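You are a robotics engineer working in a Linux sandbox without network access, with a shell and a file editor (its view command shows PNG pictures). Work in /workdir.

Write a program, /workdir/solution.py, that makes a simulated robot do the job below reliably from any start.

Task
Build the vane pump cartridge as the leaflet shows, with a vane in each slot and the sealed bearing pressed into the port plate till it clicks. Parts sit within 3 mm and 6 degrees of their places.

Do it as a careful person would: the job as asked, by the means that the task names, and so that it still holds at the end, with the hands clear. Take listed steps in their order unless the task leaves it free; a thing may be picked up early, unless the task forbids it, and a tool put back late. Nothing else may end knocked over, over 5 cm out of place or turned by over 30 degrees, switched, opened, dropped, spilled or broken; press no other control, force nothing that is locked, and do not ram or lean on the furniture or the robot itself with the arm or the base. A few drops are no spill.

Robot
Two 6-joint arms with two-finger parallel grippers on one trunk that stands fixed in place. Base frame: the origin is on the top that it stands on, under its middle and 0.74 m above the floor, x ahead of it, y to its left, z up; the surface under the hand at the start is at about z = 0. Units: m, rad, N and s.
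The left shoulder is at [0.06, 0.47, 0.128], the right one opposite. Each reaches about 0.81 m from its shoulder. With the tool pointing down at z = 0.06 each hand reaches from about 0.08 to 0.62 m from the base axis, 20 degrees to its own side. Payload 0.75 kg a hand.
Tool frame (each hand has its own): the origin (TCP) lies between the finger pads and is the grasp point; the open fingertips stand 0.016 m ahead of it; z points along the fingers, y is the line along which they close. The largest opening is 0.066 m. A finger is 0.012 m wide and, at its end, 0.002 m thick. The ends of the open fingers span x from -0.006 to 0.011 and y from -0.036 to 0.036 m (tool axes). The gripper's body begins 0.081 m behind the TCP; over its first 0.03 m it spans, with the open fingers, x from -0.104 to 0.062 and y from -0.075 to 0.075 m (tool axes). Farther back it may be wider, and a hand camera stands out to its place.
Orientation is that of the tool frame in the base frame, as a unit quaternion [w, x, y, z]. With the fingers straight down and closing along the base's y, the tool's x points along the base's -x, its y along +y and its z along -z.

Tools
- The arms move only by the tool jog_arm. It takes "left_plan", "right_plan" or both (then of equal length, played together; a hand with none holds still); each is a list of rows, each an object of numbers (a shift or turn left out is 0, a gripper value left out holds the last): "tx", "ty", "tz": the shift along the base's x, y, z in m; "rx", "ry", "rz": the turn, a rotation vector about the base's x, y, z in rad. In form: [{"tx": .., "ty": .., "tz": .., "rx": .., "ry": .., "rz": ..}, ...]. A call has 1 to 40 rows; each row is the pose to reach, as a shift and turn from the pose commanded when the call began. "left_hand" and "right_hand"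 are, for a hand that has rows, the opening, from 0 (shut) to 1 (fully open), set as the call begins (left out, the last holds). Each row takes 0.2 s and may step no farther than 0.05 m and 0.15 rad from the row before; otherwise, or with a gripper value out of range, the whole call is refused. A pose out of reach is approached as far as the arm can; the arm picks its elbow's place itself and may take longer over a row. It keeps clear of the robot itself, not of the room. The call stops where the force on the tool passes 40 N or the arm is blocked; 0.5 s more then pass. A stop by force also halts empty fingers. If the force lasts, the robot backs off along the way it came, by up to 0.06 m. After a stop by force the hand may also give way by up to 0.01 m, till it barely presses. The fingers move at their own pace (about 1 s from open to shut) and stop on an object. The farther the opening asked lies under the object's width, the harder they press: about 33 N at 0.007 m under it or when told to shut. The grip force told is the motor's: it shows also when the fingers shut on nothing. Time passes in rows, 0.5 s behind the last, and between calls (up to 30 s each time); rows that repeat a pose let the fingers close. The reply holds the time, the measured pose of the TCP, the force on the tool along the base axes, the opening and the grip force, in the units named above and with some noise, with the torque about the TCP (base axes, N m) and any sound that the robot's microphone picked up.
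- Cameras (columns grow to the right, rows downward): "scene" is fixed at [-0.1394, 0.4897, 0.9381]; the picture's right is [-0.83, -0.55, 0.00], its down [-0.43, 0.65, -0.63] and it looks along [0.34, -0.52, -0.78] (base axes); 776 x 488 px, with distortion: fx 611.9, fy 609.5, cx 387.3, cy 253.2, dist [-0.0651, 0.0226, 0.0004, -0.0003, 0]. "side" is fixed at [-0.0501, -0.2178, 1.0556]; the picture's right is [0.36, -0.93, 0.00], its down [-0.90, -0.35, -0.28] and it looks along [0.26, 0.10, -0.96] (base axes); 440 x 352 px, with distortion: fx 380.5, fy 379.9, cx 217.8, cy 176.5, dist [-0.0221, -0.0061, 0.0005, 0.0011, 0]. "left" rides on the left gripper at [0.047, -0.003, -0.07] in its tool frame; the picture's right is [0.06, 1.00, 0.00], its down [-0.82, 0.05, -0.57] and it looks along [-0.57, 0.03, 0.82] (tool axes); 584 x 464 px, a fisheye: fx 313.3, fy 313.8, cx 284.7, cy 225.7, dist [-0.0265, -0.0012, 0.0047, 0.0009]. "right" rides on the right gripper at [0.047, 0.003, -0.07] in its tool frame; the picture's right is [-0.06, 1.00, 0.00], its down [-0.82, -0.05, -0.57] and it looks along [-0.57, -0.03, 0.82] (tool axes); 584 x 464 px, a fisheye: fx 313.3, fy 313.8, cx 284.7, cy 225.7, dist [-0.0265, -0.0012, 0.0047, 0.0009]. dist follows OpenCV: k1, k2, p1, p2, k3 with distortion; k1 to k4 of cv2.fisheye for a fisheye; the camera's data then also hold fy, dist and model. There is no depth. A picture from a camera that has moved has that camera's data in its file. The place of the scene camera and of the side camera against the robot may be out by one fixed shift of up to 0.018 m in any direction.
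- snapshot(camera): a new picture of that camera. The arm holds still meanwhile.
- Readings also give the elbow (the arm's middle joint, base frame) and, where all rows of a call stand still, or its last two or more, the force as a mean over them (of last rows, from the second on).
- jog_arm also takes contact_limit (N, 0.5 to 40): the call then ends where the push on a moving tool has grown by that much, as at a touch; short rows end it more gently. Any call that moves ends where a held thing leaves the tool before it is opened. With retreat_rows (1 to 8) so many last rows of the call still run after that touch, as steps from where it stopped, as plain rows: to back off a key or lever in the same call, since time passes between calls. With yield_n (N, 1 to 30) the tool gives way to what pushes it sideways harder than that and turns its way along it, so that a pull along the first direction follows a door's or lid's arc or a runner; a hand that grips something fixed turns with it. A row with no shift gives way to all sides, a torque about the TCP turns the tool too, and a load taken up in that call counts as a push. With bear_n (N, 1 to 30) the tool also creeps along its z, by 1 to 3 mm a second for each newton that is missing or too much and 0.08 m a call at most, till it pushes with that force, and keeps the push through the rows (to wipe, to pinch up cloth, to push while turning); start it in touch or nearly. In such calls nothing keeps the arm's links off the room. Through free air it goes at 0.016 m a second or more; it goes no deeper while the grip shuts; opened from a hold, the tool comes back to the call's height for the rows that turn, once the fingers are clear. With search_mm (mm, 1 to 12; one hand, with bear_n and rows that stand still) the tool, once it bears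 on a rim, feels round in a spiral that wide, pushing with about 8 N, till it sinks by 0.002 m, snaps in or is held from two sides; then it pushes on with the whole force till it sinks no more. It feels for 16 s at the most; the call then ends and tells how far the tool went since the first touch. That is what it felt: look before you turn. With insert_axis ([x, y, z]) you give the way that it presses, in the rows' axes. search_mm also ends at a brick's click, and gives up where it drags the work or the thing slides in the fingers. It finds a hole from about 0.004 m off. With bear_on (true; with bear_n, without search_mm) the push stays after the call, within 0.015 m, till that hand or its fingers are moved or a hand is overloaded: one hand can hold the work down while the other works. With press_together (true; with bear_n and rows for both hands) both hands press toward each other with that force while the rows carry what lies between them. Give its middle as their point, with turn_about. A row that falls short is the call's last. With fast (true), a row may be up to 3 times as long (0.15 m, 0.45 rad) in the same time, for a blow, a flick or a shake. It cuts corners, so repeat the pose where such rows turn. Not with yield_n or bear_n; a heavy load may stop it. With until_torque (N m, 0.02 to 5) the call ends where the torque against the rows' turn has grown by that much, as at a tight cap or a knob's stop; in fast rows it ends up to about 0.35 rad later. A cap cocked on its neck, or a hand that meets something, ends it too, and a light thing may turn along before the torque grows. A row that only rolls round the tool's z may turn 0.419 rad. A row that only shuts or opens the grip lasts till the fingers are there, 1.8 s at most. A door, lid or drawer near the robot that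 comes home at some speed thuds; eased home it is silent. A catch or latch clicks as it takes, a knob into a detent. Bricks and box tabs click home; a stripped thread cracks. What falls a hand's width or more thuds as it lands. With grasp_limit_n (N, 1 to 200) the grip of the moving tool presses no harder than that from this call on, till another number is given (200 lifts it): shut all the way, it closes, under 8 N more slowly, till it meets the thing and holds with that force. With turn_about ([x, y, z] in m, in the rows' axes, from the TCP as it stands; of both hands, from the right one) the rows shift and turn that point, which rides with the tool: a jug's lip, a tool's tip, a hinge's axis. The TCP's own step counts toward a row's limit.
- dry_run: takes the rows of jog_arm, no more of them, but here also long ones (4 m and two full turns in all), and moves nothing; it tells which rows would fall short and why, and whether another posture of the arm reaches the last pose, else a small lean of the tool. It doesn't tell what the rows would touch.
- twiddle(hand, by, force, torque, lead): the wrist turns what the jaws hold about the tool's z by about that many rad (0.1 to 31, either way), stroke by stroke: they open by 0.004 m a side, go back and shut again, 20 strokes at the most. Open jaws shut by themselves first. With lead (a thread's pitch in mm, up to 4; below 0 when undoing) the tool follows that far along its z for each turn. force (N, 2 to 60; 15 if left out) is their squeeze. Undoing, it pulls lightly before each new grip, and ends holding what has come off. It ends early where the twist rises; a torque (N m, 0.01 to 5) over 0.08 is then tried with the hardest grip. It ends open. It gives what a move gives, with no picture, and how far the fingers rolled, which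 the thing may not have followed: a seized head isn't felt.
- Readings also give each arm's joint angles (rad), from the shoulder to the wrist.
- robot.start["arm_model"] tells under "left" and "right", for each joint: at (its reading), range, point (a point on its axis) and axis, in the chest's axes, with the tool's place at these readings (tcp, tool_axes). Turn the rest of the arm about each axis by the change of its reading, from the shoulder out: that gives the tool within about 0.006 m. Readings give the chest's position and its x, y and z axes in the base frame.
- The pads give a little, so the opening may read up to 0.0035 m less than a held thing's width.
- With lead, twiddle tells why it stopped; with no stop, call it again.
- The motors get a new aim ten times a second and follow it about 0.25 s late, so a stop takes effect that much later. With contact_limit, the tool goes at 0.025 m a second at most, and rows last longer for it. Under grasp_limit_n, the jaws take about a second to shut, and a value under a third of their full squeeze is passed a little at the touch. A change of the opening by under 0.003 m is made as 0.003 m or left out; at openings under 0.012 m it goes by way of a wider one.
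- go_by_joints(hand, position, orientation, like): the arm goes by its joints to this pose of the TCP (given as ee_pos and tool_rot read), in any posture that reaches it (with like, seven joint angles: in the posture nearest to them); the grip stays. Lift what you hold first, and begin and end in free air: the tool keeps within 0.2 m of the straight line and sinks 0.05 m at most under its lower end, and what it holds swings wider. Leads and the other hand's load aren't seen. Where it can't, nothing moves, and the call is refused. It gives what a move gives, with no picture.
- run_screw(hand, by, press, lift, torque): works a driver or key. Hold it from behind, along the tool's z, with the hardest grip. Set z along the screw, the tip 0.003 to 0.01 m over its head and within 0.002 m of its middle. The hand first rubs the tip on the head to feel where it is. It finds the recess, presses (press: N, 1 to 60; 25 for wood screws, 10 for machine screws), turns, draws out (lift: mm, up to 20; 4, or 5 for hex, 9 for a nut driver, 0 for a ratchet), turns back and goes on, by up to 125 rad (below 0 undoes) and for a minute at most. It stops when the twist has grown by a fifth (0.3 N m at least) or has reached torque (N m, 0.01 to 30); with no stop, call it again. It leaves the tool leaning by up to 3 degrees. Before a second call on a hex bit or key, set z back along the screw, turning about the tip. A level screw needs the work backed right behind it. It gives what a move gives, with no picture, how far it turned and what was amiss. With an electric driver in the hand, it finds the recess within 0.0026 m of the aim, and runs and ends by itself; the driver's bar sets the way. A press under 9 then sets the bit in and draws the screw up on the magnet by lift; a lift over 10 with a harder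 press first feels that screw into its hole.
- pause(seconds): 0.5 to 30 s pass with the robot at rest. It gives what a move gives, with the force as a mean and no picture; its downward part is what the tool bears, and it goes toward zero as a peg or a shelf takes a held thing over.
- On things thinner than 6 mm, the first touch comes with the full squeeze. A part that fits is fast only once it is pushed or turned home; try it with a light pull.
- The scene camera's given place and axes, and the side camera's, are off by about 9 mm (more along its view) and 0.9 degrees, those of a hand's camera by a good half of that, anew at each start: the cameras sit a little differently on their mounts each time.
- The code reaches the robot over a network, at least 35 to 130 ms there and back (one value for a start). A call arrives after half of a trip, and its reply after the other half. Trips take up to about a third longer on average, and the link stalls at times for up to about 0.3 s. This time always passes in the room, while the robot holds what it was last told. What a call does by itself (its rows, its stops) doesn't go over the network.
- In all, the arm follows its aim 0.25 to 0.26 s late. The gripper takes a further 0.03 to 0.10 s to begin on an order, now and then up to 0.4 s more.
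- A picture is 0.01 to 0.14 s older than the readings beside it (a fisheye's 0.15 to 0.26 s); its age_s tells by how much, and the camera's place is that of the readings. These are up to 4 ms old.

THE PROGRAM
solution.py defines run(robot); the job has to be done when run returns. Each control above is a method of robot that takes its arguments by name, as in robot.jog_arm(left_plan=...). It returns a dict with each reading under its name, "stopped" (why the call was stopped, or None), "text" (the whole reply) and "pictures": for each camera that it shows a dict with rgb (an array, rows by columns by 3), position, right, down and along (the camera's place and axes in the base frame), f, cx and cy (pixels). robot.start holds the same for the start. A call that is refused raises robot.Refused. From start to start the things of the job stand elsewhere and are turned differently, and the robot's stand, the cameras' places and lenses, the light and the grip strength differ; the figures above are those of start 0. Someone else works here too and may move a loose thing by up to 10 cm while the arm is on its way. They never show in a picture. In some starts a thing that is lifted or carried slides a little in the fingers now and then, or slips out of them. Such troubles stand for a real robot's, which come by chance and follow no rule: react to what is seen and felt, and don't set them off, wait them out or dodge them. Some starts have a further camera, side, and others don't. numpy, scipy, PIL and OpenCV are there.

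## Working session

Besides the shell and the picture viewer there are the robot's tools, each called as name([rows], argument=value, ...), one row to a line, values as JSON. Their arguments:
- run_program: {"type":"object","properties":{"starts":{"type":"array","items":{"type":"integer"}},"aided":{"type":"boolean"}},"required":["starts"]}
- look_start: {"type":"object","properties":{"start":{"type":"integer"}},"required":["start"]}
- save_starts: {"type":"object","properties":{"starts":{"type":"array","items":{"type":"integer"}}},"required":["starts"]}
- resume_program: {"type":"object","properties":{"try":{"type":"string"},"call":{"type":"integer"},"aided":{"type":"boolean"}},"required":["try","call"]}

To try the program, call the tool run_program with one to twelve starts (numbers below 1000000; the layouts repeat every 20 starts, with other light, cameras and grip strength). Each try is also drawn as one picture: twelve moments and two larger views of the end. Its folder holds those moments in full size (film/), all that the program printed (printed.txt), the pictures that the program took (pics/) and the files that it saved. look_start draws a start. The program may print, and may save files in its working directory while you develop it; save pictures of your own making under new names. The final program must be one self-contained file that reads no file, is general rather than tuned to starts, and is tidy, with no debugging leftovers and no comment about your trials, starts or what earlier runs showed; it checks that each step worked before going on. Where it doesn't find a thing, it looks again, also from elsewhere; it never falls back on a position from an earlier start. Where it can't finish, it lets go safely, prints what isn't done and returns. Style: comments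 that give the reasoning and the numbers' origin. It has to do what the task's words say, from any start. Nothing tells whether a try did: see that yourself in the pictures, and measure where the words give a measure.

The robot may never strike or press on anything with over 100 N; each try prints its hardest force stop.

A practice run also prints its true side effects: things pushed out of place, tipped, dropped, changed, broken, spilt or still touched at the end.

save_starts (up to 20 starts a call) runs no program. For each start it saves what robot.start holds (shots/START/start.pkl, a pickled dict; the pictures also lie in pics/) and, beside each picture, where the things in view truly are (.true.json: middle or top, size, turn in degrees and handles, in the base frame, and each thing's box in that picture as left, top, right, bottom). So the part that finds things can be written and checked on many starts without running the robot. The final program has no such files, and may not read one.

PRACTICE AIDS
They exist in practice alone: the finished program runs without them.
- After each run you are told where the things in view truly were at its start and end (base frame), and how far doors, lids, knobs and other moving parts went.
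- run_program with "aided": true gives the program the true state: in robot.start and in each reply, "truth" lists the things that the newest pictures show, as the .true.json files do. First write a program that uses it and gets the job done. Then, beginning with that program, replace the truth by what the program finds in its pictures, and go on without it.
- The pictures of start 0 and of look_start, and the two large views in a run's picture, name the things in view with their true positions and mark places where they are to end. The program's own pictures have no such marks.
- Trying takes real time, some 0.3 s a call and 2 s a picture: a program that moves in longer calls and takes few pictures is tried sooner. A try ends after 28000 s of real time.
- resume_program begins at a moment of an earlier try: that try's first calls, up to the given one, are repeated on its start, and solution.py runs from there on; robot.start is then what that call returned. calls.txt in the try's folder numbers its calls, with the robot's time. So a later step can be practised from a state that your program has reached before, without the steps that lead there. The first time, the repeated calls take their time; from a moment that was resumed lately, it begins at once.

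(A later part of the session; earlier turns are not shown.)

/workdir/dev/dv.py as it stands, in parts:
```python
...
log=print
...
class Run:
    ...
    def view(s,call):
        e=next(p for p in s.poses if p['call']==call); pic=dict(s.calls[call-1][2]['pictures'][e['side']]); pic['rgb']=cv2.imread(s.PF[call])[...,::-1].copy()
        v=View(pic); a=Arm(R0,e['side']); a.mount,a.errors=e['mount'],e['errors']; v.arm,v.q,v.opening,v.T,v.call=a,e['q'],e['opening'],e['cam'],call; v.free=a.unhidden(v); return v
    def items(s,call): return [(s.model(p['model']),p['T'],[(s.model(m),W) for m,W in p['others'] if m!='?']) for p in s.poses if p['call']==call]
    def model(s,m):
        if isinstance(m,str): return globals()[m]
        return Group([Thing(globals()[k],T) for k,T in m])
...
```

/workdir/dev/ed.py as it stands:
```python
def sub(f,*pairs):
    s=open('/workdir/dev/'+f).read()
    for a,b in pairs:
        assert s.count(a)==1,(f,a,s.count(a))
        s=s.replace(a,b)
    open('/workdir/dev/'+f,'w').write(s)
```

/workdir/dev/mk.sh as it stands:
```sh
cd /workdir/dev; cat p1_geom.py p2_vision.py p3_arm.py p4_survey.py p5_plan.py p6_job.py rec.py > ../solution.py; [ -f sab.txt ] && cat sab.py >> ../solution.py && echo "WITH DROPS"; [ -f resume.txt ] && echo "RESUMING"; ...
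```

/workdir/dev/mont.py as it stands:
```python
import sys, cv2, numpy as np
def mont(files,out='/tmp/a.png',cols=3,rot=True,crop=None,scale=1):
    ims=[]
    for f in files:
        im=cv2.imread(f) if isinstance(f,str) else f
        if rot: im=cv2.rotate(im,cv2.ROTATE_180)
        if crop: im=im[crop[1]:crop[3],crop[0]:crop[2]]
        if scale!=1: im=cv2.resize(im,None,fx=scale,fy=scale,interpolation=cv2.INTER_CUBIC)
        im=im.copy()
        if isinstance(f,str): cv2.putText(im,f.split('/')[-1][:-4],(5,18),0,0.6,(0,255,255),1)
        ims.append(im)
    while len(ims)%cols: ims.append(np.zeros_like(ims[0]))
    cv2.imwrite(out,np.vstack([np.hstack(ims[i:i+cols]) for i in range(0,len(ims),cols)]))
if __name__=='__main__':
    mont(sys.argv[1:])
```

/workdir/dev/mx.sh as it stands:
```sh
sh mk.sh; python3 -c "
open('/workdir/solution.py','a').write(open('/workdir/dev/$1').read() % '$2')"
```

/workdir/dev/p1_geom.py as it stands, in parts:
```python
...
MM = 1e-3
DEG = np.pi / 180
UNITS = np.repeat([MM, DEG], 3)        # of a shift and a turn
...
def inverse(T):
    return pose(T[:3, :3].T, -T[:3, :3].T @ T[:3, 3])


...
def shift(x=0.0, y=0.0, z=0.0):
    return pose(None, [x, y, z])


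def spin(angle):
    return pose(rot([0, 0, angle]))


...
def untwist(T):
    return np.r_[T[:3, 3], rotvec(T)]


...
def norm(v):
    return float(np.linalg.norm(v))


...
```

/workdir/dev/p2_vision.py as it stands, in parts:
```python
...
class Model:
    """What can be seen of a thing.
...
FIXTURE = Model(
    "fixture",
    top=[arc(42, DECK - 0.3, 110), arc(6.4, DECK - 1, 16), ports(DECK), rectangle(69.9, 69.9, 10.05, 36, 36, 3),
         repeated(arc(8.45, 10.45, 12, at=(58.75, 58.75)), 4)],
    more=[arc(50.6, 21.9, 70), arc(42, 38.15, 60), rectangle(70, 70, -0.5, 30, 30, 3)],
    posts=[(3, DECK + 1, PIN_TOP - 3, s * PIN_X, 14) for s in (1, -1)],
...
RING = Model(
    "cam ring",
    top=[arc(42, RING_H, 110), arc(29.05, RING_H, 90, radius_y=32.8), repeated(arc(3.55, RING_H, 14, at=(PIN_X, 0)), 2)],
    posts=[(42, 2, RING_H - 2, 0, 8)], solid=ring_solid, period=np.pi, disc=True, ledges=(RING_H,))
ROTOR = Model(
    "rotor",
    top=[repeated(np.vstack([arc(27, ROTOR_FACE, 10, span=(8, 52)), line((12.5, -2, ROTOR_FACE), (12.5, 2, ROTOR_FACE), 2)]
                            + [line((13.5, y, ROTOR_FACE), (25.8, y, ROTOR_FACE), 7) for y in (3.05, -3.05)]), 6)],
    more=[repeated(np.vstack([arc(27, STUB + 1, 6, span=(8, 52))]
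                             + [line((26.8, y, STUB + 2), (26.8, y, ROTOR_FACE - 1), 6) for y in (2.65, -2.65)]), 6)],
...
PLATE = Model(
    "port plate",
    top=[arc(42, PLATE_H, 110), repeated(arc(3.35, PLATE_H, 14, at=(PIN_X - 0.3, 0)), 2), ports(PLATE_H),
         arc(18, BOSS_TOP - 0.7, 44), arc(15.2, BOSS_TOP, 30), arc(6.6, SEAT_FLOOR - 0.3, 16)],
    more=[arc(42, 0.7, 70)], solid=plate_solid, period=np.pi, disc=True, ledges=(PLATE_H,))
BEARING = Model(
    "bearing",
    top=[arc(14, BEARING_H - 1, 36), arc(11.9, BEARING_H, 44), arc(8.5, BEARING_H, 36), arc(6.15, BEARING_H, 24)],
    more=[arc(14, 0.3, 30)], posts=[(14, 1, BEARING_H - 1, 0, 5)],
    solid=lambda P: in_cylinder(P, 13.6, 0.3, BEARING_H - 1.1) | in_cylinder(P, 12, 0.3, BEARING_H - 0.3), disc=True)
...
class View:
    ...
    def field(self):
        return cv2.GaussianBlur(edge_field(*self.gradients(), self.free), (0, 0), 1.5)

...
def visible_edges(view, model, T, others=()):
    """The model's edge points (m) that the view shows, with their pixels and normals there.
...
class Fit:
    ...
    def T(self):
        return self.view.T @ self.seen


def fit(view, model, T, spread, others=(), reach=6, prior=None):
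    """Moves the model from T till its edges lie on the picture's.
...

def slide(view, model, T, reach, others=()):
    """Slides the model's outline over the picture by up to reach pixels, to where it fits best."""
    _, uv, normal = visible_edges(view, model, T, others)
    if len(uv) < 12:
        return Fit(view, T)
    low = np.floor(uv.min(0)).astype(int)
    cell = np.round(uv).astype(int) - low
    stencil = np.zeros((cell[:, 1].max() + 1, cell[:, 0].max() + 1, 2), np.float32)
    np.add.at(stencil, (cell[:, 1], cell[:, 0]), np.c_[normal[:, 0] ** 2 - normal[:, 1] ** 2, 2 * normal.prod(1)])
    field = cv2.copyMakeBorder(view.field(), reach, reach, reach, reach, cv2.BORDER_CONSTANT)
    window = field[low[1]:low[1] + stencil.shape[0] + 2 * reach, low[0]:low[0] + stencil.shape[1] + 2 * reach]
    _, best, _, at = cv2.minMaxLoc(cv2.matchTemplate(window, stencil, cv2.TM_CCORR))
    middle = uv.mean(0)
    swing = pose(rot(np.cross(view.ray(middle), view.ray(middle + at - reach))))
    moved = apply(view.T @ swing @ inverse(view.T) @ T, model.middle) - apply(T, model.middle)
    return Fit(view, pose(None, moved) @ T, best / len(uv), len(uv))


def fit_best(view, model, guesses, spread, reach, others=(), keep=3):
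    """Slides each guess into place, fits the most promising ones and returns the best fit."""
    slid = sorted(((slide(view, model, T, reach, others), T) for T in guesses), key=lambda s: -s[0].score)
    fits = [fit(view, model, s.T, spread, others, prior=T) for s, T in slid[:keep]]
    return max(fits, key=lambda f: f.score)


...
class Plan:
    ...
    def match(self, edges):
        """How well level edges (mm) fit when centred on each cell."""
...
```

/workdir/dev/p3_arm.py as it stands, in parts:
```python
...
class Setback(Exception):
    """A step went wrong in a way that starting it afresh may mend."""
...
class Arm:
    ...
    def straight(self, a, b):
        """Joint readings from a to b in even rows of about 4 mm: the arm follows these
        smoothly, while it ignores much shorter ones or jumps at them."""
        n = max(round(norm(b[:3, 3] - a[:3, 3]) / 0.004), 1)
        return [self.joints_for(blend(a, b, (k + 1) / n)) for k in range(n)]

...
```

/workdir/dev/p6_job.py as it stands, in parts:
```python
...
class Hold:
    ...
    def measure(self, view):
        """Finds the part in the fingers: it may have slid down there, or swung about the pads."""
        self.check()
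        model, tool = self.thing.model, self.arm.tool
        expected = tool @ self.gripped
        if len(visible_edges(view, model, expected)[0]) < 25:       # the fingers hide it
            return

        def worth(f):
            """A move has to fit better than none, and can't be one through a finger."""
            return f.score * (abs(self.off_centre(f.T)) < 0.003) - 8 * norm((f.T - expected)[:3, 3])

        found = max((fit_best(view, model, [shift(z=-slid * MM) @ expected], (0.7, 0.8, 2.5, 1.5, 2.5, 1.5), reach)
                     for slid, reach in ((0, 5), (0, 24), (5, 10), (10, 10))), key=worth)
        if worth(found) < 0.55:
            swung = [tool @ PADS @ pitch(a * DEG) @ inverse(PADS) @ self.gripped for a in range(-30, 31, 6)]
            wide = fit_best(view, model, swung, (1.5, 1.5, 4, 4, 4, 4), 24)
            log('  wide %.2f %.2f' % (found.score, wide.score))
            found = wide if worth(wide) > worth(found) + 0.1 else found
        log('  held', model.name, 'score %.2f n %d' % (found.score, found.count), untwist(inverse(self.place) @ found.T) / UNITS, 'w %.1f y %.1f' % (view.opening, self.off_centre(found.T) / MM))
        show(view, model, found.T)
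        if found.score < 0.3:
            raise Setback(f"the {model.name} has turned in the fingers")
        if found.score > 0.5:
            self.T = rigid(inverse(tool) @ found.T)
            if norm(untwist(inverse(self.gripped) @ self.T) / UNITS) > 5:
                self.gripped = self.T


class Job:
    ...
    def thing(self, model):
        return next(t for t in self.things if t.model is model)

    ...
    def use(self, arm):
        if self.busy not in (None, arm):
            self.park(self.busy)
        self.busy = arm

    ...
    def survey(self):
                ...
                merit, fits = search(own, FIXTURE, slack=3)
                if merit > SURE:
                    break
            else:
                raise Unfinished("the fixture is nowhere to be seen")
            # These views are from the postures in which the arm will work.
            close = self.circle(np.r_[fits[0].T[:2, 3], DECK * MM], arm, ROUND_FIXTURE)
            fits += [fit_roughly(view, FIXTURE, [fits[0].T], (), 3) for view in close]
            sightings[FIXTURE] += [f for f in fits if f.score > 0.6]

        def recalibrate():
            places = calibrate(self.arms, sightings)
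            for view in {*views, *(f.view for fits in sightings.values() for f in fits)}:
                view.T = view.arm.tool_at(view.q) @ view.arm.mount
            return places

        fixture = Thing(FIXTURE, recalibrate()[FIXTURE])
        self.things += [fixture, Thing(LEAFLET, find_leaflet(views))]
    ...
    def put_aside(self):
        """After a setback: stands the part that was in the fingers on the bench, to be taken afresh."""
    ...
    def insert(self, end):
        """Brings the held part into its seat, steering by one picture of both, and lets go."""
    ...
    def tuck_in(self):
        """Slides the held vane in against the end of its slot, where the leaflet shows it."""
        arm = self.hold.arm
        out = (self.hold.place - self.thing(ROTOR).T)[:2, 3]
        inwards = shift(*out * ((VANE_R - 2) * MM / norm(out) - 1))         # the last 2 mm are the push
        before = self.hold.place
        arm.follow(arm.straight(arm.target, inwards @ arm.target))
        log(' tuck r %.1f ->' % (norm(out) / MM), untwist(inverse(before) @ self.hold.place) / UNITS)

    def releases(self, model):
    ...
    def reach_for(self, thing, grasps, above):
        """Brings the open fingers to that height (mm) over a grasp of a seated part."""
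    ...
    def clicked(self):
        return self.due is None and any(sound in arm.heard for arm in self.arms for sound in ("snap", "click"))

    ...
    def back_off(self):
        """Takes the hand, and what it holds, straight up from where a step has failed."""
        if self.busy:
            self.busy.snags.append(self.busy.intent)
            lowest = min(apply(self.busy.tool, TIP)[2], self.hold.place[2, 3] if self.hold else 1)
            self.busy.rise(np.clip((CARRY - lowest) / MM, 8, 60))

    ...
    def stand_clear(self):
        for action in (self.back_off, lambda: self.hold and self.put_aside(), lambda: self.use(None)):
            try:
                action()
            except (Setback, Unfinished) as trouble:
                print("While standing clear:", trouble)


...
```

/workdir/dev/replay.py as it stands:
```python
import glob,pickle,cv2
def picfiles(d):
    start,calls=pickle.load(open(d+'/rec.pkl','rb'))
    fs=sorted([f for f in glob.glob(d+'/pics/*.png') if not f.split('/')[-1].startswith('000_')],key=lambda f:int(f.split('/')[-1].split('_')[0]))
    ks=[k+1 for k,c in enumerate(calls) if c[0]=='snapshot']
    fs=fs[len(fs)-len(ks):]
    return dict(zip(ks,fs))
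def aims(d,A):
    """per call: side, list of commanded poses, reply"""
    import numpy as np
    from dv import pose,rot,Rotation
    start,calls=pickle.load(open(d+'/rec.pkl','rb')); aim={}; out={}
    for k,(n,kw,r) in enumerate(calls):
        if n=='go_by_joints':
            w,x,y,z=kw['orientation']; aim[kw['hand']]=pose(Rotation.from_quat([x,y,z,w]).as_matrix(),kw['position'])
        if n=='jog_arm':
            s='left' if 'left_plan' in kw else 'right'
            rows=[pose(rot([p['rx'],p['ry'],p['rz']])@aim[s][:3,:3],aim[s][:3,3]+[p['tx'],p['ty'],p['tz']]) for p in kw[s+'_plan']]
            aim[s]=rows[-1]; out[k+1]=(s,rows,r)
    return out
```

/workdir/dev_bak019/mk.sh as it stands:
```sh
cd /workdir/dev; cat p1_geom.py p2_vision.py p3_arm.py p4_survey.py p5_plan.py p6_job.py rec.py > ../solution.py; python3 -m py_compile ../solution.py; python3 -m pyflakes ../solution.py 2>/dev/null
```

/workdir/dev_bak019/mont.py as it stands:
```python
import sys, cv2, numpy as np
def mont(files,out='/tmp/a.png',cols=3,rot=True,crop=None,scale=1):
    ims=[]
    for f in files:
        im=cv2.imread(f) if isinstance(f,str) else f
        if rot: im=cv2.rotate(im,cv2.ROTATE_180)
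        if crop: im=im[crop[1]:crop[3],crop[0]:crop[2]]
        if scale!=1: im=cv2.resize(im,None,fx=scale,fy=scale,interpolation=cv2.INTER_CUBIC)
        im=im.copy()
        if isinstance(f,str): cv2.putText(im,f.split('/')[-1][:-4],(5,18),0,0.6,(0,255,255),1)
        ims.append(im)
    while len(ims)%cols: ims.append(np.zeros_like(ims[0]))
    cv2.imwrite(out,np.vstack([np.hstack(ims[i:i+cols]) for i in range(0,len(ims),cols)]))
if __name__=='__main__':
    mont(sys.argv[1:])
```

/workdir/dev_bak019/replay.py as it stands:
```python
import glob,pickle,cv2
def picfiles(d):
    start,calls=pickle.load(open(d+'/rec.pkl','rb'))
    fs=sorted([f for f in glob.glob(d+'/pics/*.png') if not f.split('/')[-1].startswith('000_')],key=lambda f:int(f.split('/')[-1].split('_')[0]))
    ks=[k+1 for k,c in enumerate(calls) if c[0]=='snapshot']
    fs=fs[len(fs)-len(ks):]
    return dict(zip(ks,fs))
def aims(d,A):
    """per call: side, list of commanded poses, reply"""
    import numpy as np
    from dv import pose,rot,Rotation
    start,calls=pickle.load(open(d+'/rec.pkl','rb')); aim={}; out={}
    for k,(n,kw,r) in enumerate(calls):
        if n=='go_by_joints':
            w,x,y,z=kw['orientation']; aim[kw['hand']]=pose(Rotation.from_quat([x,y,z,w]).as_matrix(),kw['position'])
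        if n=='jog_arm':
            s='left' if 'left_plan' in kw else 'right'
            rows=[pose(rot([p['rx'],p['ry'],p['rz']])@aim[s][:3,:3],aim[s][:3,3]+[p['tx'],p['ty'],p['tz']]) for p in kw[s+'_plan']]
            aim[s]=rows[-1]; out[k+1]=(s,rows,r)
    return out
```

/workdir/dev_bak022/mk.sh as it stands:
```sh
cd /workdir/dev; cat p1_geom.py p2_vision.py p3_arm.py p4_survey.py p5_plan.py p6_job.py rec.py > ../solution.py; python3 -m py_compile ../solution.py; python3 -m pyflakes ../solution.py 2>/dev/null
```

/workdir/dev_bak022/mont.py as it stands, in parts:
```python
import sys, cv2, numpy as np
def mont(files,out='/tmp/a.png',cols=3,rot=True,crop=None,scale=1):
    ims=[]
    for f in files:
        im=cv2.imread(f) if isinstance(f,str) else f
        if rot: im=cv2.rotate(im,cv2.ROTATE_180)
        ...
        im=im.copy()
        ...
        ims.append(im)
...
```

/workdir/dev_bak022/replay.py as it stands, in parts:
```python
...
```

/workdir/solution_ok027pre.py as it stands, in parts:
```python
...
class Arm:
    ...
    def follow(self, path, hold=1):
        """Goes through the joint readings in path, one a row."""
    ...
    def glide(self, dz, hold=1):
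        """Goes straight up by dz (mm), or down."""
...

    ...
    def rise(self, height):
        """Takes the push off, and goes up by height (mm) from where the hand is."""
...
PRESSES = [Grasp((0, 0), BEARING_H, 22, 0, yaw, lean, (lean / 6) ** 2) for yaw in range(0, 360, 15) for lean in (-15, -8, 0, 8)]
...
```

```bash
cd /workdir/dev; cat > t52.py <<'E'
from dv import *
import sys,re
def marks(m):
    e=m.top; rad=abs((e[:,:2]*e[:,3:5]).sum(1))/np.hypot(e[:,0],e[:,1])
    return Model(m.name,[e[rad>.3]],solid=m.solid)
MK={m:marks(m) for m in (RING,PLATE,ROTOR)}
print({m.name:len(k.edges) for m,k in MK.items()})
A=np.arange(-14,15); st={}
def prof(v,model,T):
    out=[]
    for a in A:
        _,uv,n=visible_edges(v,MK[model],T@spin(a*DEG)); i=np.round(uv).astype(int)
        out.append((v.field()[i[:,1],i[:,0]]*np.c_[n[:,0]**2-n[:,1]**2,2*n.prod(1)]).sum())
    return np.array(out),len(visible_edges(v,MK[model],T)[0])
for d in sorted(sum([glob.glob(f'/workdir/runs/{a}*') for a in sys.argv[1:]],[])):
    name=d.split('/')[-1]; R=Run(name)
    for l in open(d+'/log.txt'):
        m=re.match(r'\[(\d+)\]   held (cam ring|rotor|port plate) score ([\d.]+)',l)
        if not m: continue
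        c=int(m[1]); v=R.view(c); model,T,_=R.items(c)[0]
        p,n=prof(v,model,T); a=A[p.argmax()]; st.setdefault(m[2],[]).append((a,n,p.max(),p[14]))
        if abs(a)>1: print(name,c,m[2],m[3],'n',n,'best',a,'%.1f vs %.1f'%(p.max(),p[14]),p[::2].round().astype(int))
for k,v in st.items(): print(k,len(v),np.percentile(v,[0,10,50,90,100],axis=0).T)
E
python3 t52.py 028 029 034
```

```text
{'cam ring': 20, 'port plate': 32, 'rotor': 84}
028_start63 87 rotor 0.57 n 42 best 2 28.7 vs 25.1 [10  8  2 -3 -4 -2  9 25 29 20  5 -1 -4 -4 -2]
028_start65 91 rotor 0.82 n 43 best 2 30.7 vs 28.3 [11  8  3 -1 -2  4 18 28 31 21  9  1  0  2  4]
029_start79 56 cam ring 0.58 n 10 best 3 5.7 vs 2.8 [ 0  0  0  0 -1 -1  0  3  5  3  0 -1 -2  0  1]
029_start79 59 cam ring 0.73 n 10 best 2 8.0 vs 5.2 [ 0  1  1 -1 -1 -1  1  5  8  4  0 -1 -2  0  1]
029_start79 61 cam ring 0.71 n 10 best 2 8.0 vs 5.7 [ 0  1  1 -1 -1 -1  1  6  8  2  0 -1 -2  0  1]
029_start79 63 cam ring 0.71 n 10 best 2 7.9 vs 5.6 [ 0  1  1 -1 -1 -1  1  6  8  3  0 -1 -2  0  1]
034_start82 89 cam ring 0.73 n 10 best 2 5.7 vs 4.4 [ 0  1  0 -1 -2 -1  0  4  6  1 -1 -1 -2  1  1]
034_start85 278 port plate 0.63 n 28 best 4 14.9 vs 1.4 [-2 -2 -1 -1 -3 -5 -3  1 10 15  7  1 -2 -4 -3]
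034_start85 280 port plate 0.62 n 28 best 6 15.3 vs -1.6 [-2 -2 -3 -1 -1 -4 -5 -2  1  9 15  7 -1 -2 -4]
034_start85 282 port plate 0.64 n 28 best 5 16.1 vs 0.2 [-2 -2 -2 -1 -3 -6 -4  0  7 15 12  2 -1 -5 -5]
034_start85 284 port plate 0.62 n 28 best 5 16.1 vs -0.7 [-2 -2 -2  0 -1 -5 -5 -1  5 15 13  2 -1 -5 -5]
034_start85 286 port plate 0.58 n 27 best 7 16.2 vs -3.8 [-2 -2 -2 -2  0 -2 -5 -4  0  6 14 13  1 -1 -4]
034_start85 288 port plate 0.60 n 28 best 6 17.1 vs -2.2 [-2 -3 -3 -2  0 -3 -6 -2  1  9 17  8  0 -2 -6]
034_start85 290 port plate 0.59 n 27 best 7 15.3 vs -2.8 [-2 -2 -3 -2 -1 -3 -5 -3  0  7 15 11  1 -2 -5]
cam ring 82 [[-1.   -1.    0.    0.    3.  ]
 [10.   10.   10.   10.   10.  ]
 [ 5.69  7.23  8.48  8.98  9.07]
 [ 2.85  6.78  8.43  8.79  8.97]]
rotor 79 [[-1.    0.    0.    0.2   2.  ]
 [42.   42.   42.   48.   53.  ]
 [21.78 26.86 31.9  36.57 38.33]
 [20.97 26.32 31.75 36.57 37.45]]
port plate 87 [[-1.   -1.    0.    1.    7.  ]
 [10.   16.   27.   28.   29.  ]
 [ 5.68  7.25 14.88 16.96 19.  ]
 [-3.77  6.13 14.23 16.52 19.  ]]
```

```bash
cd /workdir/dev; cat > /tmp/e.py <<'E'
import sys; sys.path.insert(0,'/workdir/dev')
from ed import sub
sub('p2_vision.py',
('''def slide(view, model, T, reach, others=()):''','''def doubled(normal):
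    """Normals in the form that edge_field has: cosine and sine of twice their angle."""
    return np.c_[normal[:, 0] ** 2 - normal[:, 1] ** 2, 2 * normal.prod(1)]


def further_turn(view, model, T):
    """How far, up to 20 degrees, a round part is turned from T about its axis.  Its rim fits at
    any turn, so only the edges that run across it count: those of its holes and slots."""
    radial = abs((model.top[:, :2] * model.top[:, 3:5]).sum(1)) > 0.3 * np.hypot(*model.top[:, :2].T)
    marks = Model(model.name, [model.top[radial]], solid=model.solid)

    def agreement(angle):
        _, uv, normal = visible_edges(view, marks, T @ spin(angle))
        i = np.round(uv).astype(int)
        return (view.field()[i[:, 1], i[:, 0]] * doubled(normal)).sum()

    # One hole in its place gives 6 to 9, chance up to 2.
    return max(np.arange(-20, 21) * DEG, key=lambda angle: agreement(angle) - 10 * abs(angle))


def slide(view, model, T, reach, others=()):'''),
("np.c_[normal[:, 0] ** 2 - normal[:, 1] ** 2, 2 * normal.prod(1)])\n    field","doubled(normal))\n    field"))
sub('p6_job.py',
('''        found = max((fit_best(view, model, [shift(z=-slid * MM) @ expected], (0.7, 0.8, 2.5, 1.5, 2.5, 1.5), reach)
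''','''        spread = (0.7, 0.8, 2.5, 1.5, 2.5, 1.5)
        found = max((fit_best(view, model, [shift(z=-slid * MM) @ expected], spread, reach)
'''),
('''        log('  held', model.name''','''        turn = further_turn(view, model, found.T) if model.disc and model.period else 0
        if abs(turn) > 1.5 * DEG:
            log('  turn %.0f' % (turn / DEG))
            found = fit(view, model, found.T @ spin(turn), spread, reach=3)
        log('  held', model.name'''),
('''it may have slid down there, or swung about the pads."""''','''it may have slid down there, swung about the pads or
        turned about its axis."""'''))
E
python3 /tmp/e.py; ls ../runs/034_start85/state_3*; cat > x3.py <<'E'

# ---- experiment
STEP, HOLD = %s
def _press(self):
    bearing = self.thing(BEARING)
    arm, grasp = self.reach_for(bearing, PRESSES, 4)
    for _ in range(20):
        arm.glide(-STEP)
        f = arm.reply[arm.side + '_force']; c = self.clicked
        arm.follow([arm.wanted], HOLD)
        print(' press %%.2f' %% (untwist(inverse(bearing.T @ grasp.tool) @ arm.tool)[2] / MM), f, c, arm.reply[arm.side + '_force'], self.clicked)
        if self.clicked:
            return arm.rise(35)
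Job.press_bearing = _press
E
grep -n "seated True" ../runs/034_start85/log.txt | tail -n 1
```

```text
../runs/034_start85/state_300.pkl
../runs/034_start85/state_303.pkl
../runs/034_start85/state_331.pkl
../runs/034_start85/state_334.pkl
392:[334]  seated True [-0.36 -0.06 -0.81 -0.38 -0.52  0.  ]
```

```bash
cd /workdir/dev; echo /workdir/runs/034_start85/state_334.pkl > resume.txt; sh mx.sh x3.py "4,12"
```

```text
RESUMING
```

resume_program(try="034_start85", call=334)

```text
start 85: the program ran to its end; ended at 808 s after 24 calls; force stops 0; side effects: none; picture: runs/035_start85/film.png
truly, at the start (base frame, m): cam ring middle [0.376, -0.079, 0.012], turned -102.0 degrees; slotted rotor middle [0.382, 0.189, 0.036], turned 91.0 degrees; carbon vane middle [0.155, -0.253, 0.016], turned 35.0 degrees; carbon vane middle [0.174, -0.28, 0.016], turned 35.0 degrees; carbon vane middle [0.192, -0.306, 0.016], turned 35.0 degrees; carbon vane middle [0.21, -0.332, 0.016], turned 35.0 degrees; carbon vane middle [0.228, -0.358, 0.016], turned 35.0 degrees; carbon vane middle [0.246, -0.385, 0.016], turned 35.0 degrees; port plate middle [0.012, -0.143, 0.01], turned -44.0 degrees; sealed bearing middle [0.427, -0.205, 0.005], turned -154.0 degrees; vane rack middle [0.201, -0.319, 0.006], turned -55.0 degrees; vane sets carton middle [0.68, 0.41, 0.025], turned -94.0 degrees; leaflet middle [0.616, -0.17, 0.133], turned -92.0 degrees; rotor block middle [0.27, 0.185, 0.008], turned -90.0 degrees
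truly, at the end (base frame, m): cam ring middle [0.235, -0.1, 0.058], turned 90.0 degrees; slotted rotor middle [0.235, -0.1, 0.068], turned 28.0 degrees; port plate middle [0.235, -0.1, 0.08], turned 90.0 degrees; sealed bearing middle [0.235, -0.1, 0.09], turned -156.0 degrees; vane rack middle [0.199, -0.32, 0.006], turned -54.0 degrees; rotor block middle [0.27, 0.185, 0.008], turned -90.0 degrees
 press 0.36 [0.5, 0.5, 2.8] False [0.2, 0.5, 2.9] False
 press 0.74 [2.3, 1.2, 11.3] False [1.0, 1.3, 11.0] False
 press 0.81 [1.0, -2.0, 15.9] False [-0.4, -2.0, 16.0] False
 press 0.89 [-0.6, -4.2, 20.3] False [-0.9, -4.2, 20.3] False
 press 0.99 [-1.3, -5.5, 25.5] False [-1.6, -6.0, 25.2] False
 press 1.05 [-1.8, -6.6, 32.1] False [-2.8, -8.4, 31.1] False
 press 1.84 [-2.0, -9.1, 35.0] True [-3.1, -9.1, 34.7] True
Done: all parts are seen in their seats, and the bearing has clicked home.
```

```bash
cd /workdir/dev; cat > x4.py <<'E'

# ---- experiment %s
_pb = Job.press_bearing; _cnt = []
def _press(self):
    _cnt.append(1); return _pb(self)
Job.press_bearing = _press
_cl = Job.clicked.fget
Job.clicked = property(lambda self: len(_cnt) > 1 and _cl(self) and self.busy.reply[self.busy.side + '_force'][2] > 10 or len(_cnt) > 2)
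E
sh mx.sh x4.py ""
```

```text
RESUMING
```

resume_program(try="034_start85", call=334)

```text
start 85: the program ran to its end; ended at 823 s after 39 calls; force stops 1, the hardest at 44 N; side effects: none; picture: runs/036_start85/film.png
truly, at the start (base frame, m): cam ring middle [0.376, -0.079, 0.012], turned -102.0 degrees; slotted rotor middle [0.382, 0.189, 0.036], turned 91.0 degrees; carbon vane middle [0.155, -0.253, 0.016], turned 35.0 degrees; carbon vane middle [0.174, -0.28, 0.016], turned 35.0 degrees; carbon vane middle [0.192, -0.306, 0.016], turned 35.0 degrees; carbon vane middle [0.21, -0.332, 0.016], turned 35.0 degrees; carbon vane middle [0.228, -0.358, 0.016], turned 35.0 degrees; carbon vane middle [0.246, -0.385, 0.016], turned 35.0 degrees; port plate middle [0.012, -0.143, 0.01], turned -44.0 degrees; sealed bearing middle [0.427, -0.205, 0.005], turned -154.0 degrees; vane rack middle [0.201, -0.319, 0.006], turned -55.0 degrees; vane sets carton middle [0.68, 0.41, 0.025], turned -94.0 degrees; leaflet middle [0.616, -0.17, 0.133], turned -92.0 degrees; rotor block middle [0.27, 0.185, 0.008], turned -90.0 degrees
truly, at the end (base frame, m): cam ring middle [0.235, -0.1, 0.058], turned 90.0 degrees; slotted rotor middle [0.235, -0.1, 0.068], turned 28.0 degrees; port plate middle [0.235, -0.1, 0.08], turned 90.0 degrees; sealed bearing middle [0.235, -0.1, 0.09], turned -154.0 degrees; vane rack middle [0.199, -0.32, 0.006], turned -54.0 degrees; rotor block middle [0.27, 0.185, 0.008], turned -90.0 degrees
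Setback: stopped in row 2 (right hand): the force on the tool passed its limit at 44 N (the readings are from after the stop); the commanded pose is now the measured one
Done: all parts are seen in their seats, and the bearing has clicked home.
```

```bash
cd /workdir/dev; grep -E "press|NOTE|SETB|reach off" ../runs/036_start85/log.txt | cut -c1-250 | head -40
```

```text
[3]  reach off [  2.47   3.37 -31.51   0.91  -0.56   0.93]
[5]  reach off [ 0.39  0.3  -6.61  0.06  0.33 -0.18]
[7]  reach off [-0.54  0.06 -1.89  0.06  0.21  0.06]
[8]  press [-0.17 -0.41 -0.23 -0.11  0.1   0.16] [1.1, 0.8, 4.4]
[9]  press [ 0.31 -0.15  0.77 -0.11  0.1   0.16] [1.7, 0.1, 9.2]
[10]  press [ 0.13 -0.12  0.84 -0.21  0.44  0.14] [2.4, -1.3, 16.2]
[11]  press [ 0.04 -0.13  0.9  -0.32  0.79  0.13] [0.6, -2.8, 20.2]
[12]  press [-0.02 -0.01  0.98 -0.39  0.89  0.12] [0.1, -5.1, 23.6]
[13]  press [ 0.42  0.05  1.07 -0.43  1.14  0.11] [-0.9, -6.0, 29.3]
[14] NOTE jog_arm None [('heard', 'snap')]
[14]  press [-0.12 -0.04  1.95 -0.47  1.39  0.1 ] [-3.0, -7.1, 33.7]
[15] NOTE jog_arm stopped in row 2 (right hand): the force on the tool passed its limit at 44 N (the readings are from after the stop); the commanded pose is now the measured one [('stopped in row 2 (right hand)', 'the force on the tool passed its li
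[16] === SETBACK stopped in row 2 (right hand): the force on the tool passed its limit at 44 N (the readings are from after the stop); the commanded pose is now the measured one
[21]  reach off [  2.06  -1.06 -33.76   0.36  -0.2    0.01]
[23]  reach off [-0.36 -0.01 -8.69  0.02 -0.03  0.17]
[25]  reach off [-0.39  0.49  1.78  0.38 -0.17 -0.  ]
[26]  press [-0.34  0.81  0.97  0.37 -0.17 -0.03] [0.8, 1.7, 4.5]
[27]  press [-0.36  0.82  1.36  0.46 -0.11 -0.04] [-0.3, 0.7, 12.1]
[31]  reach off [ -1.26   1.78 -33.51  -0.38  -0.08  -0.42]
[33]  reach off [-0.32 -0.24 -8.29  0.05 -0.06  0.3 ]
[35]  reach off [-0.12 -0.25  0.61  0.27 -0.3   0.17]
[36]  press [-0.25  0.22  1.53  0.21 -0.06  0.38] [0.9, -3.1, 2.2]
```

```bash
cd /workdir/dev; cat > /tmp/e.py <<'E'
import sys; sys.path.insert(0,'/workdir/dev')
from ed import sub
sub('p6_job.py',
('''        for action in (self.back_off, lambda: self.hold and self.put_aside(), lambda: self.use(None)):
            try:
                action()
            except''','''        """Stands what is still held on the bench, and parks the arm."""
        for _ in range(3):
            try:
                self.back_off()
                if self.hold:
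                    self.put_aside()
                return self.use(None)
            except'''),
('''            sightings[FIXTURE] += [f for f in fits if f.score > 0.6]
''','''            fits = [f for f in fits if f.score > 0.6]
            if len(fits) < 3:
                raise Setback(f"the {arm.side} camera has not seen the fixture well enough")
            sightings[FIXTURE] += fits
'''),
('''        before = self.hold.place
        arm.follow(arm.straight(arm.target, inwards @ arm.target))
        log(' tuck r %.1f ->' % (norm(out) / MM), untwist(inverse(before) @ self.hold.place) / UNITS)
''','''        arm.follow(arm.straight(arm.target, inwards @ arm.target))
'''))
E
python3 /tmp/e.py; grep -h "calibrated" ../runs/02[2-9]*/log.txt ../runs/034*/log.txt | awk 'NR%2==1{print $3}' | sort -n | uniq -c
cat > final.sh <<'E'
cd /workdir/dev; cat p1_geom.py p2_vision.py p3_arm.py p4_survey.py p5_plan.py p6_job.py | grep -vE "^\s*(for f in fits: )?(log|show)\(" > ../solution.py; python3 -m py_compile ../solution.py; grep -nE "log\(|show\(" ../solution.py | grep -v np.log; wc ../solution.py
E
rm -f resume.txt; sh final.sh; sh mk.sh
```

```text
     26 14
      5 15
      1 25
      3 26
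      1 27
      8 28
      8 29
      1 30
 1946 12805 94474 ../solution.py
```

run_program(starts=[84,86,87,88,89,93])

```text
start 84: the program ran to its end; ended at 659 s after 179 calls; force stops 0; side effects: none; picture: runs/037_start84/film.png
truly, at the start (base frame, m): cam ring middle [0.4, 0.196, 0.012], turned -69.0 degrees; slotted rotor middle [0.176, 0.246, 0.036], turned 110.0 degrees; carbon vane middle [0.297, -0.124, 0.016], turned -12.0 degrees; carbon vane middle [0.29, -0.155, 0.016], turned -12.0 degrees; carbon vane middle [0.283, -0.187, 0.016], turned -12.0 degrees; carbon vane middle [0.276, -0.218, 0.016], turned -12.0 degrees; carbon vane middle [0.27, -0.249, 0.016], turned -12.0 degrees; carbon vane middle [0.263, -0.281, 0.016], turned -12.0 degrees; port plate middle [0.396, -0.104, 0.01], turned 53.0 degrees; sealed bearing middle [0.398, 0.054, 0.005], turned 66.0 degrees; vane rack middle [0.28, -0.202, 0.006], turned -102.0 degrees; leaflet middle [0.589, -0.055, 0.133], turned -89.0 degrees; rotor block middle [0.32, 0.335, 0.008], turned -90.0 degrees
truly, at the end (base frame, m): cam ring middle [0.285, 0.05, 0.058], turned 90.0 degrees; slotted rotor middle [0.042, 0.289, 0.027], turned -145.0 degrees; carbon vane middle [0.297, -0.124, 0.016], turned -12.0 degrees; carbon vane middle [0.29, -0.155, 0.016], turned -12.0 degrees; carbon vane middle [0.283, -0.187, 0.016], turned -12.0 degrees; carbon vane middle [0.276, -0.218, 0.016], turned -12.0 degrees; carbon vane middle [0.27, -0.249, 0.016], turned -12.0 degrees; carbon vane middle [0.263, -0.281, 0.016], turned -12.0 degrees; port plate middle [0.396, -0.104, 0.01], turned 53.0 degrees; sealed bearing middle [0.398, 0.054, 0.005], turned 66.0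 degrees; rotor block middle [0.32, 0.335, 0.008], turned -90.0 degrees; vane rack middle [0.28, -0.202, 0.006], turned -102.0 degrees
Setback: stopped in row 6 (left hand): the held thing left the tool; the commanded pose is now the measured one
Not done, as the rotor is nowhere to be seen.  Not fitted: {'rotor': 1, 'vane': 6, 'port plate': 1, 'bearing': 1}.  The bearing is not pressed home.

start 86: the program ran to its end; ended at 917 s after 400 calls; force stops 0; side effects: none; picture: runs/037_start86/film.png
truly, at the start (base frame, m): cam ring middle [0.158, 0.119, 0.012], turned -27.0 degrees; slotted rotor middle [0.397, 0.204, 0.036], turned 27.0 degrees; carbon vane middle [0.167, -0.051, 0.016], turned -13.0 degrees; carbon vane middle [0.16, -0.082, 0.016], turned -13.0 degrees; carbon vane middle [0.153, -0.113, 0.016], turned -13.0 degrees; carbon vane middle [0.145, -0.144, 0.016], turned -13.0 degrees; carbon vane middle [0.138, -0.175, 0.016], turned -13.0 degrees; carbon vane middle [0.13, -0.207, 0.016], turned -13.0 degrees; port plate middle [0.376, -0.135, 0.01], turned -17.0 degrees; sealed bearing middle [0.416, 0.06, 0.005], turned -137.0 degrees; vane rack middle [0.149, -0.129, 0.006], turned -103.0 degrees; leaflet middle [0.605, 0.182, 0.133], turned -75.0 degrees; rotor block middle [0.32, 0.335, 0.008], turned -90.0 degrees
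truly, at the end (base frame, m): cam ring middle [0.285, 0.05, 0.058], turned -90.0 degrees; slotted rotor middle [0.285, 0.05, 0.068], turned 90.0 degrees; port plate middle [0.285, 0.05, 0.08], turned -90.0 degrees; sealed bearing middle [0.285, 0.05, 0.09], turned 119.0 degrees; rotor block middle [0.32, 0.335, 0.008], turned -90.0 degrees
Setback: the rotor is not where it was
Done: all parts are seen in their seats, and the bearing has clicked home.

start 87: the program ran to its end; ended at 944 s after 406 calls; force stops 0; side effects: none; picture: runs/037_start87/film.png
truly, at the start (base frame, m): cam ring middle [0.19, 0.19, 0.012], turned 144.0 degrees; slotted rotor middle [0.444, 0.127, 0.036], turned 44.0 degrees; carbon vane middle [0.151, -0.04, 0.016], turned -22.0 degrees; carbon vane middle [0.139, -0.07, 0.016], turned -22.0 degrees; carbon vane middle [0.127, -0.1, 0.016], turned -22.0 degrees; carbon vane middle [0.115, -0.129, 0.016], turned -22.0 degrees; carbon vane middle [0.103, -0.159, 0.016], turned -22.0 degrees; carbon vane middle [0.091, -0.189, 0.016], turned -22.0 degrees; port plate middle [0.418, -0.086, 0.01], turned -44.0 degrees; sealed bearing middle [0.529, -0.16, 0.005], turned -42.0 degrees; vane rack middle [0.121, -0.115, 0.006], turned -112.0 degrees; leaflet middle [0.61, 0.117, 0.133], turned -90.0 degrees; rotor block middle [0.32, 0.335, 0.008], turned -90.0 degrees
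truly, at the end (base frame, m): cam ring middle [0.285, 0.05, 0.058], turned -90.0 degrees; slotted rotor middle [0.285, 0.05, 0.068], turned -149.0 degrees; port plate middle [0.285, 0.05, 0.08], turned -90.0 degrees; sealed bearing middle [0.285, 0.05, 0.09], turned 52.0 degrees; rotor block middle [0.32, 0.335, 0.008], turned -90.0 degrees
Done: all parts are seen in their seats, and the bearing has clicked home.

start 88: the program ran to its end; ended at 1183 s after 512 calls; force stops 0; side effects: none; picture: runs/037_start88/film.png
truly, at the start (base frame, m): cam ring middle [0.321, 0.216, 0.012], turned -126.0 degrees; slotted rotor middle [0.384, 0.08, 0.033], turned 44.0 degrees; carbon vane middle [0.282, -0.135, 0.016], turned 0.0 degrees; carbon vane middle [0.282, -0.167, 0.016], turned 0.0 degrees; carbon vane middle [0.282, -0.199, 0.016], turned 0.0 degrees; carbon vane middle [0.282, -0.231, 0.016], turned 0.0 degrees; carbon vane middle [0.281, -0.263, 0.016], turned 0.0 degrees; carbon vane middle [0.281, -0.295, 0.016], turned 0.0 degrees; port plate middle [0.397, -0.102, 0.01], turned 116.0 degrees; sealed bearing middle [0.152, -0.19, 0.005], turned -103.0 degrees; vane rack middle [0.282, -0.215, 0.006], turned -90.0 degrees; leaflet middle [0.595, 0.017, 0.133], turned -93.0 degrees; rotor block middle [0.32, 0.335, 0.008], turned -90.0 degrees
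truly, at the end (base frame, m): cam ring middle [0.285, 0.05, 0.058], turned 90.0 degrees; slotted rotor middle [0.285, 0.05, 0.068], turned -88.0 degrees; carbon vane middle [0.302, 0.041, 0.058], turned -28.0 degrees; carbon vane middle [0.302, 0.061, 0.058], turned -148.0 degrees; carbon vane middle [0.284, 0.069, 0.058], turned -88.0 degrees; carbon vane middle [0.267, 0.059, 0.058], turned -28.0 degrees; carbon vane middle [0.268, 0.04, 0.058], turned 32.0 degrees; carbon vane middle [0.286, 0.027, 0.058], turned 92.0 degrees; port plate middle [0.285, 0.05, 0.08], turned 90.0 degrees; sealed bearing middle [0.285, 0.05, 0.09], turned -146.0 degrees; rotor block middle [0.32, 0.335, 0.008], turned -90.0 degrees; vane rack middle [0.277, -0.221, 0.006], turned -90.0 degrees
Setback: stopped in row 5 (right hand): the held thing left the tool; the commanded pose is now the measured one
Done: all parts are seen in their seats, and the bearing has clicked home.

start 89: the program ran to its end; ended at 836 s after 377 calls; force stops 0; side effects: none; picture: runs/037_start89/film.png
truly, at the start (base frame, m): cam ring middle [0.438, 0.168, 0.012], turned -129.0 degrees; slotted rotor middle [0.427, 0.381, 0.036], turned -8.0 degrees; carbon vane middle [0.28, 0.007, 0.016], turned -13.0 degrees; carbon vane middle [0.273, -0.024, 0.016], turned -13.0 degrees; carbon vane middle [0.265, -0.055, 0.016], turned -13.0 degrees; carbon vane middle [0.258, -0.087, 0.016], turned -13.0 degrees; carbon vane middle [0.251, -0.118, 0.016], turned -13.0 degrees; carbon vane middle [0.243, -0.149, 0.016], turned -13.0 degrees; port plate middle [0.425, -0.172, 0.01], turned 7.0 degrees; sealed bearing middle [0.408, 0.027, 0.005], turned -112.0 degrees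; vane rack middle [0.262, -0.071, 0.006], turned -103.0 degrees; rotor block middle [0.32, 0.435, 0.008], turned -90.0 degrees; leaflet middle [0.671, 0.196, 0.133], turned -86.0 degrees
truly, at the end (base frame, m): cam ring middle [0.285, 0.15, 0.058], turned 90.0 degrees; slotted rotor middle [0.285, 0.15, 0.068], turned 30.0 degrees; port plate middle [0.285, 0.15, 0.08], turned -90.0 degrees; sealed bearing middle [0.285, 0.15, 0.09], turned -112.0 degrees; rotor block middle [0.32, 0.435, 0.008], turned -90.0 degrees
Done: all parts are seen in their seats, and the bearing has clicked home.

start 93: the program ran to its end; ended at 823 s after 363 calls; force stops 0; side effects: none; picture: runs/037_start93/film.png
truly, at the start (base frame, m): cam ring middle [0.05, 0.214, 0.012], turned 153.0 degrees; slotted rotor middle [0.285, 0.34, 0.033], turned 176.0 degrees; carbon vane middle [0.073, -0.085, 0.016], turned 22.0 degrees; carbon vane middle [0.085, -0.115, 0.016], turned 22.0 degrees; carbon vane middle [0.097, -0.144, 0.016], turned 22.0 degrees; carbon vane middle [0.108, -0.174, 0.016], turned 22.0 degrees; carbon vane middle [0.12, -0.204, 0.016], turned 22.0 degrees; carbon vane middle [0.132, -0.233, 0.016], turned 22.0 degrees; port plate middle [0.377, 0.037, 0.01], turned -81.0 degrees; sealed bearing middle [0.35, -0.086, 0.005], turned 86.0 degrees; rotor block middle [0.305, 0.255, 0.008], turned -100.0 degrees; vane rack middle [0.102, -0.159, 0.006], turned -68.0 degrees; leaflet middle [0.622, 0.119, 0.133], turned -89.0 degrees
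truly, at the end (base frame, m): cam ring middle [0.235, 0.05, 0.058], turned -90.0 degrees; slotted rotor middle [0.235, 0.05, 0.068], turned 152.0 degrees; port plate middle [0.235, 0.05, 0.08], turned -90.0 degrees; sealed bearing middle [0.235, 0.05, 0.09], turned -94.0 degrees; rotor block middle [0.305, 0.255, 0.008], turned -100.0 degrees
Done: all parts are seen in their seats, and the bearing has clicked home.
```

```bash
cd /workdir/dev; cat > sum.sh <<'E'
for d in ../runs/$1*; do echo "$d relays $(grep -c '=== relay' $d/log.txt) snap $(grep ' press ' $d/log.txt | tail -n 1 | sed 's/.*, //')"; grep -E "felt|seated False|SETBACK|wide|square|found|  turn" $d/log.txt | cut -c1-110; done
E
sh sum.sh 037
```

```text
../runs/037_start84 relays 0 snap 
[84] === SETBACK stopped in row 6 (left hand): the held thing left the tool; the commanded pose is now the mea
../runs/037_start86 relays 1 snap 29.0]
[83] === SETBACK the rotor is not where it was
[98] === found rotor [26.8  26.98 38.  ] merit 1.31 [299.38 249.66   1.73   3.82  32.78 -32.03]
[351]  felt [-0.34 -0.99 -0.76  1.28 -1.41 -0.12]
../runs/037_start87 relays 1 snap 30.1]
[349]  felt [ 0.07  1.21  0.01 -0.11  0.24  0.05]
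../runs/037_start88 relays 4 snap 23.8]
[402] === SETBACK stopped in row 5 (right hand): the held thing left the tool; the commanded pose is now the m
[418] === found port plate [41.98 42.   19.  ] merit 1.00 [ 401.48 -102.37   -0.1     0.49   -0.15   25.28]
../runs/037_start89 relays 1 snap 21.9]
../runs/037_start93 relays 1 snap 20.2]
```

```bash
cd /workdir/dev; sed -n '/direct rotor/,$p' ../runs/037_start84/log.txt | cut -c1-150 | head -40; ls ../runs/037_start84/state*; python3 - <<'E'
import cv2,glob,numpy as np
from replay import picfiles
PF=picfiles('/workdir/runs/037_start84'); ks=[k for k in PF if k>84]; print(ks)
ims=[cv2.resize(cv2.imread(PF[k]),None,fx=.55,fy=.55,interpolation=cv2.INTER_AREA) for k in ks[:15]]
for k,im in zip(ks,ims): cv2.putText(im,str(k),(2,14),0,.5,(0,255,255))
cv2.imwrite('/tmp/a.png',np.vstack([np.hstack(ims[i:i+5]) for i in range(0,15,5)]))
E
```

```text
[71] === direct rotor [26.8  26.98 38.  ] left lean 0 cost 0.0 [0.28 0.05]
[74]   sight rotor 1 score 0.85 n 256 [ 4.56 -0.86  1.98 -0.32 -1.31 -0.19] tilt 1.3
[75]   land 0 [ 0.46 -0.63  0.59]
[76]   sight rotor 1 score 0.71 n 228 [-0.05  0.33  2.82 -0.06  0.02 -0.18] tilt 1.3
[76]  pick off [ 0.08 -1.09  2.22 -0.22  0.   -0.27]
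[77]   land 1 [-0.62 -0.19 -0.12]
[78]   sight rotor 1 score 0.61 n 201 [ 0.51 -0.22 -0.02 -0.16 -0.07 -0.22] tilt 1.5
[78]  pick off [ 1.05  0.58  0.11  0.16  0.08 -0.29]
[79]  closed 11.5 32.8 [2.2, -0.8, 6.6]
[81]  lifted 11.5 [1.8, -0.2, -10.2]
[82]   held rotor score 0.58 n 142 [ 0.22  0.21 -0.56  0.32  0.05  0.04] w 11.5 y -0.1
[83] NOTE jog_arm stopped in row 6 (left hand): the held thing left the tool; the commanded pose is now the measured one [('heard', 'thud'), ('stopped
[84] === SETBACK stopped in row 6 (left hand): the held thing left the tool; the commanded pose is now the measured one
[93]     rotor merit -0.77 [172.62 245.67 131.98] [186.54 253.42 116.91] ['0.17', '0.15', '0.11']
[93]     rotor merit -1.09 [172.62 245.67   0.  ] [171.59 256.68  -3.12] ['0.05', '0.03', '0.03']
[93]     rotor merit -0.23 [352.98  73.81   0.  ] [343.81  73.59  -1.77] ['0.30', '0.27']
[93]     rotor merit -0.67 [225.48 148.81   0.  ] [237.93 145.21  -1.73] ['0.28', '0.19', '0.07']
[93]     rotor merit -0.56 [ 72.3  318.67   0.  ] [ 67.49 328.59   1.77] ['0.13', '0.11']
[93]     rotor merit -0.30 [226.98 171.31   2.8 ] [231.43 168.6   -0.49] ['0.37', '0.37', '0.16']
[93]     rotor merit -0.11 [ 76.8  332.17   2.8 ] [ 62.83 321.62   8.01] ['0.29']
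[93]     rotor merit -0.03 [288.48 172.81   2.8 ] [290.54 171.26   9.76] ['0.40', '0.38']
[93]     rotor merit -0.07 [268.98  75.31  46.83] [269.03  71.8   44.63] ['0.33']
[93]     rotor merit -0.27 [340.98  88.81  10.83] [342.73  88.39   2.94] ['0.27', '0.26']
[93]     rotor merit -0.21 [247.98 108.31  46.83] [253.6   94.99  61.1 ] ['0.33', '0.25']
[93]     rotor merit -0.21 [339.95  84.    86.63] [330.76  97.3  111.31] ['0.30', '0.29']
[93]     rotor merit 0.28 [315.48  72.31  73.63] [306.61  71.12  79.68] ['0.64', '0.45']
[93]     rotor merit -0.14 [262.98  72.31  49.63] [261.64  65.47  46.46] ['0.26']
[100]     rotor merit -0.19 [172.62 245.67 131.98] [167.51 234.58 144.43] ['0.21']
[100]     rotor merit -1.05 [172.62 245.67   0.  ] [174.62 234.39  -2.14] ['0.07', '0.05', '0.03']
[100]     rotor merit -0.83 [352.98  73.81   0.  ] [347.5   79.45  -2.81] ['0.24', '0.21', '0.18', '0.14']
[100]     rotor merit -0.83 [376.1  -61.01   0.  ] [382.37 -74.15   5.33] ['0.46', '0.28', '0.27', '0.26']
[100]     rotor merit -0.24 [493.94  46.61   0.  ] [506.83  52.35  -3.75] ['0.33', '0.32', '0.31']
[100]     rotor merit -0.96 [226.98 171.31   2.8 ] [229.07 174.91   6.68] ['0.37', '0.11', '0.08', '0.08']
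[100]     rotor merit -0.39 [ 307.1  -154.01    2.8 ] [ 284.05 -152.63   -5.06] ['0.28', '0.27', '0.26']
[100]     rotor merit -0.37 [ 303.85 -233.65    2.8 ] [ 296.66 -235.74   -2.21] ['0.30', '0.28', '0.25']
[100]     rotor merit -0.54 [268.98  75.31  46.83] [276.06  62.28  61.05] ['0.30', '0.28', '0.24', '0.24']
[100]     rotor merit -0.90 [341.6   -7.01  83.83] [343.71 -10.22  79.77] ['0.32', '0.19', '0.19', '0.17']
[100]     rotor merit -0.05 [301.1   49.99  10.83] [300.25  55.76   4.95] ['0.35']
[100]     rotor merit -0.47 [314.6   63.49  49.63] [283.63  55.2   55.09] ['0.40', '0.34', '0.31', '0.25']
[100]     rotor merit -0.10 [289.1   40.99  13.63] [278.36  48.43  18.2 ] ['0.30']
../runs/037_start84/state_43.pkl
../runs/037_start84/state_68.pkl
../runs/037_start84/state_71.pkl
../runs/037_start84/state_86.pkl
[89, 91, 93, 96, 98, 100, 103, 105, 107, 109, 113, 115, 117, 119, 123, 125, 127, 130, 132, 134, 137, 139, 141, 144, 146, 148, 152, 154, 156, 159, 161, 163, 166, 168, 170, 173, 175, 177]
```

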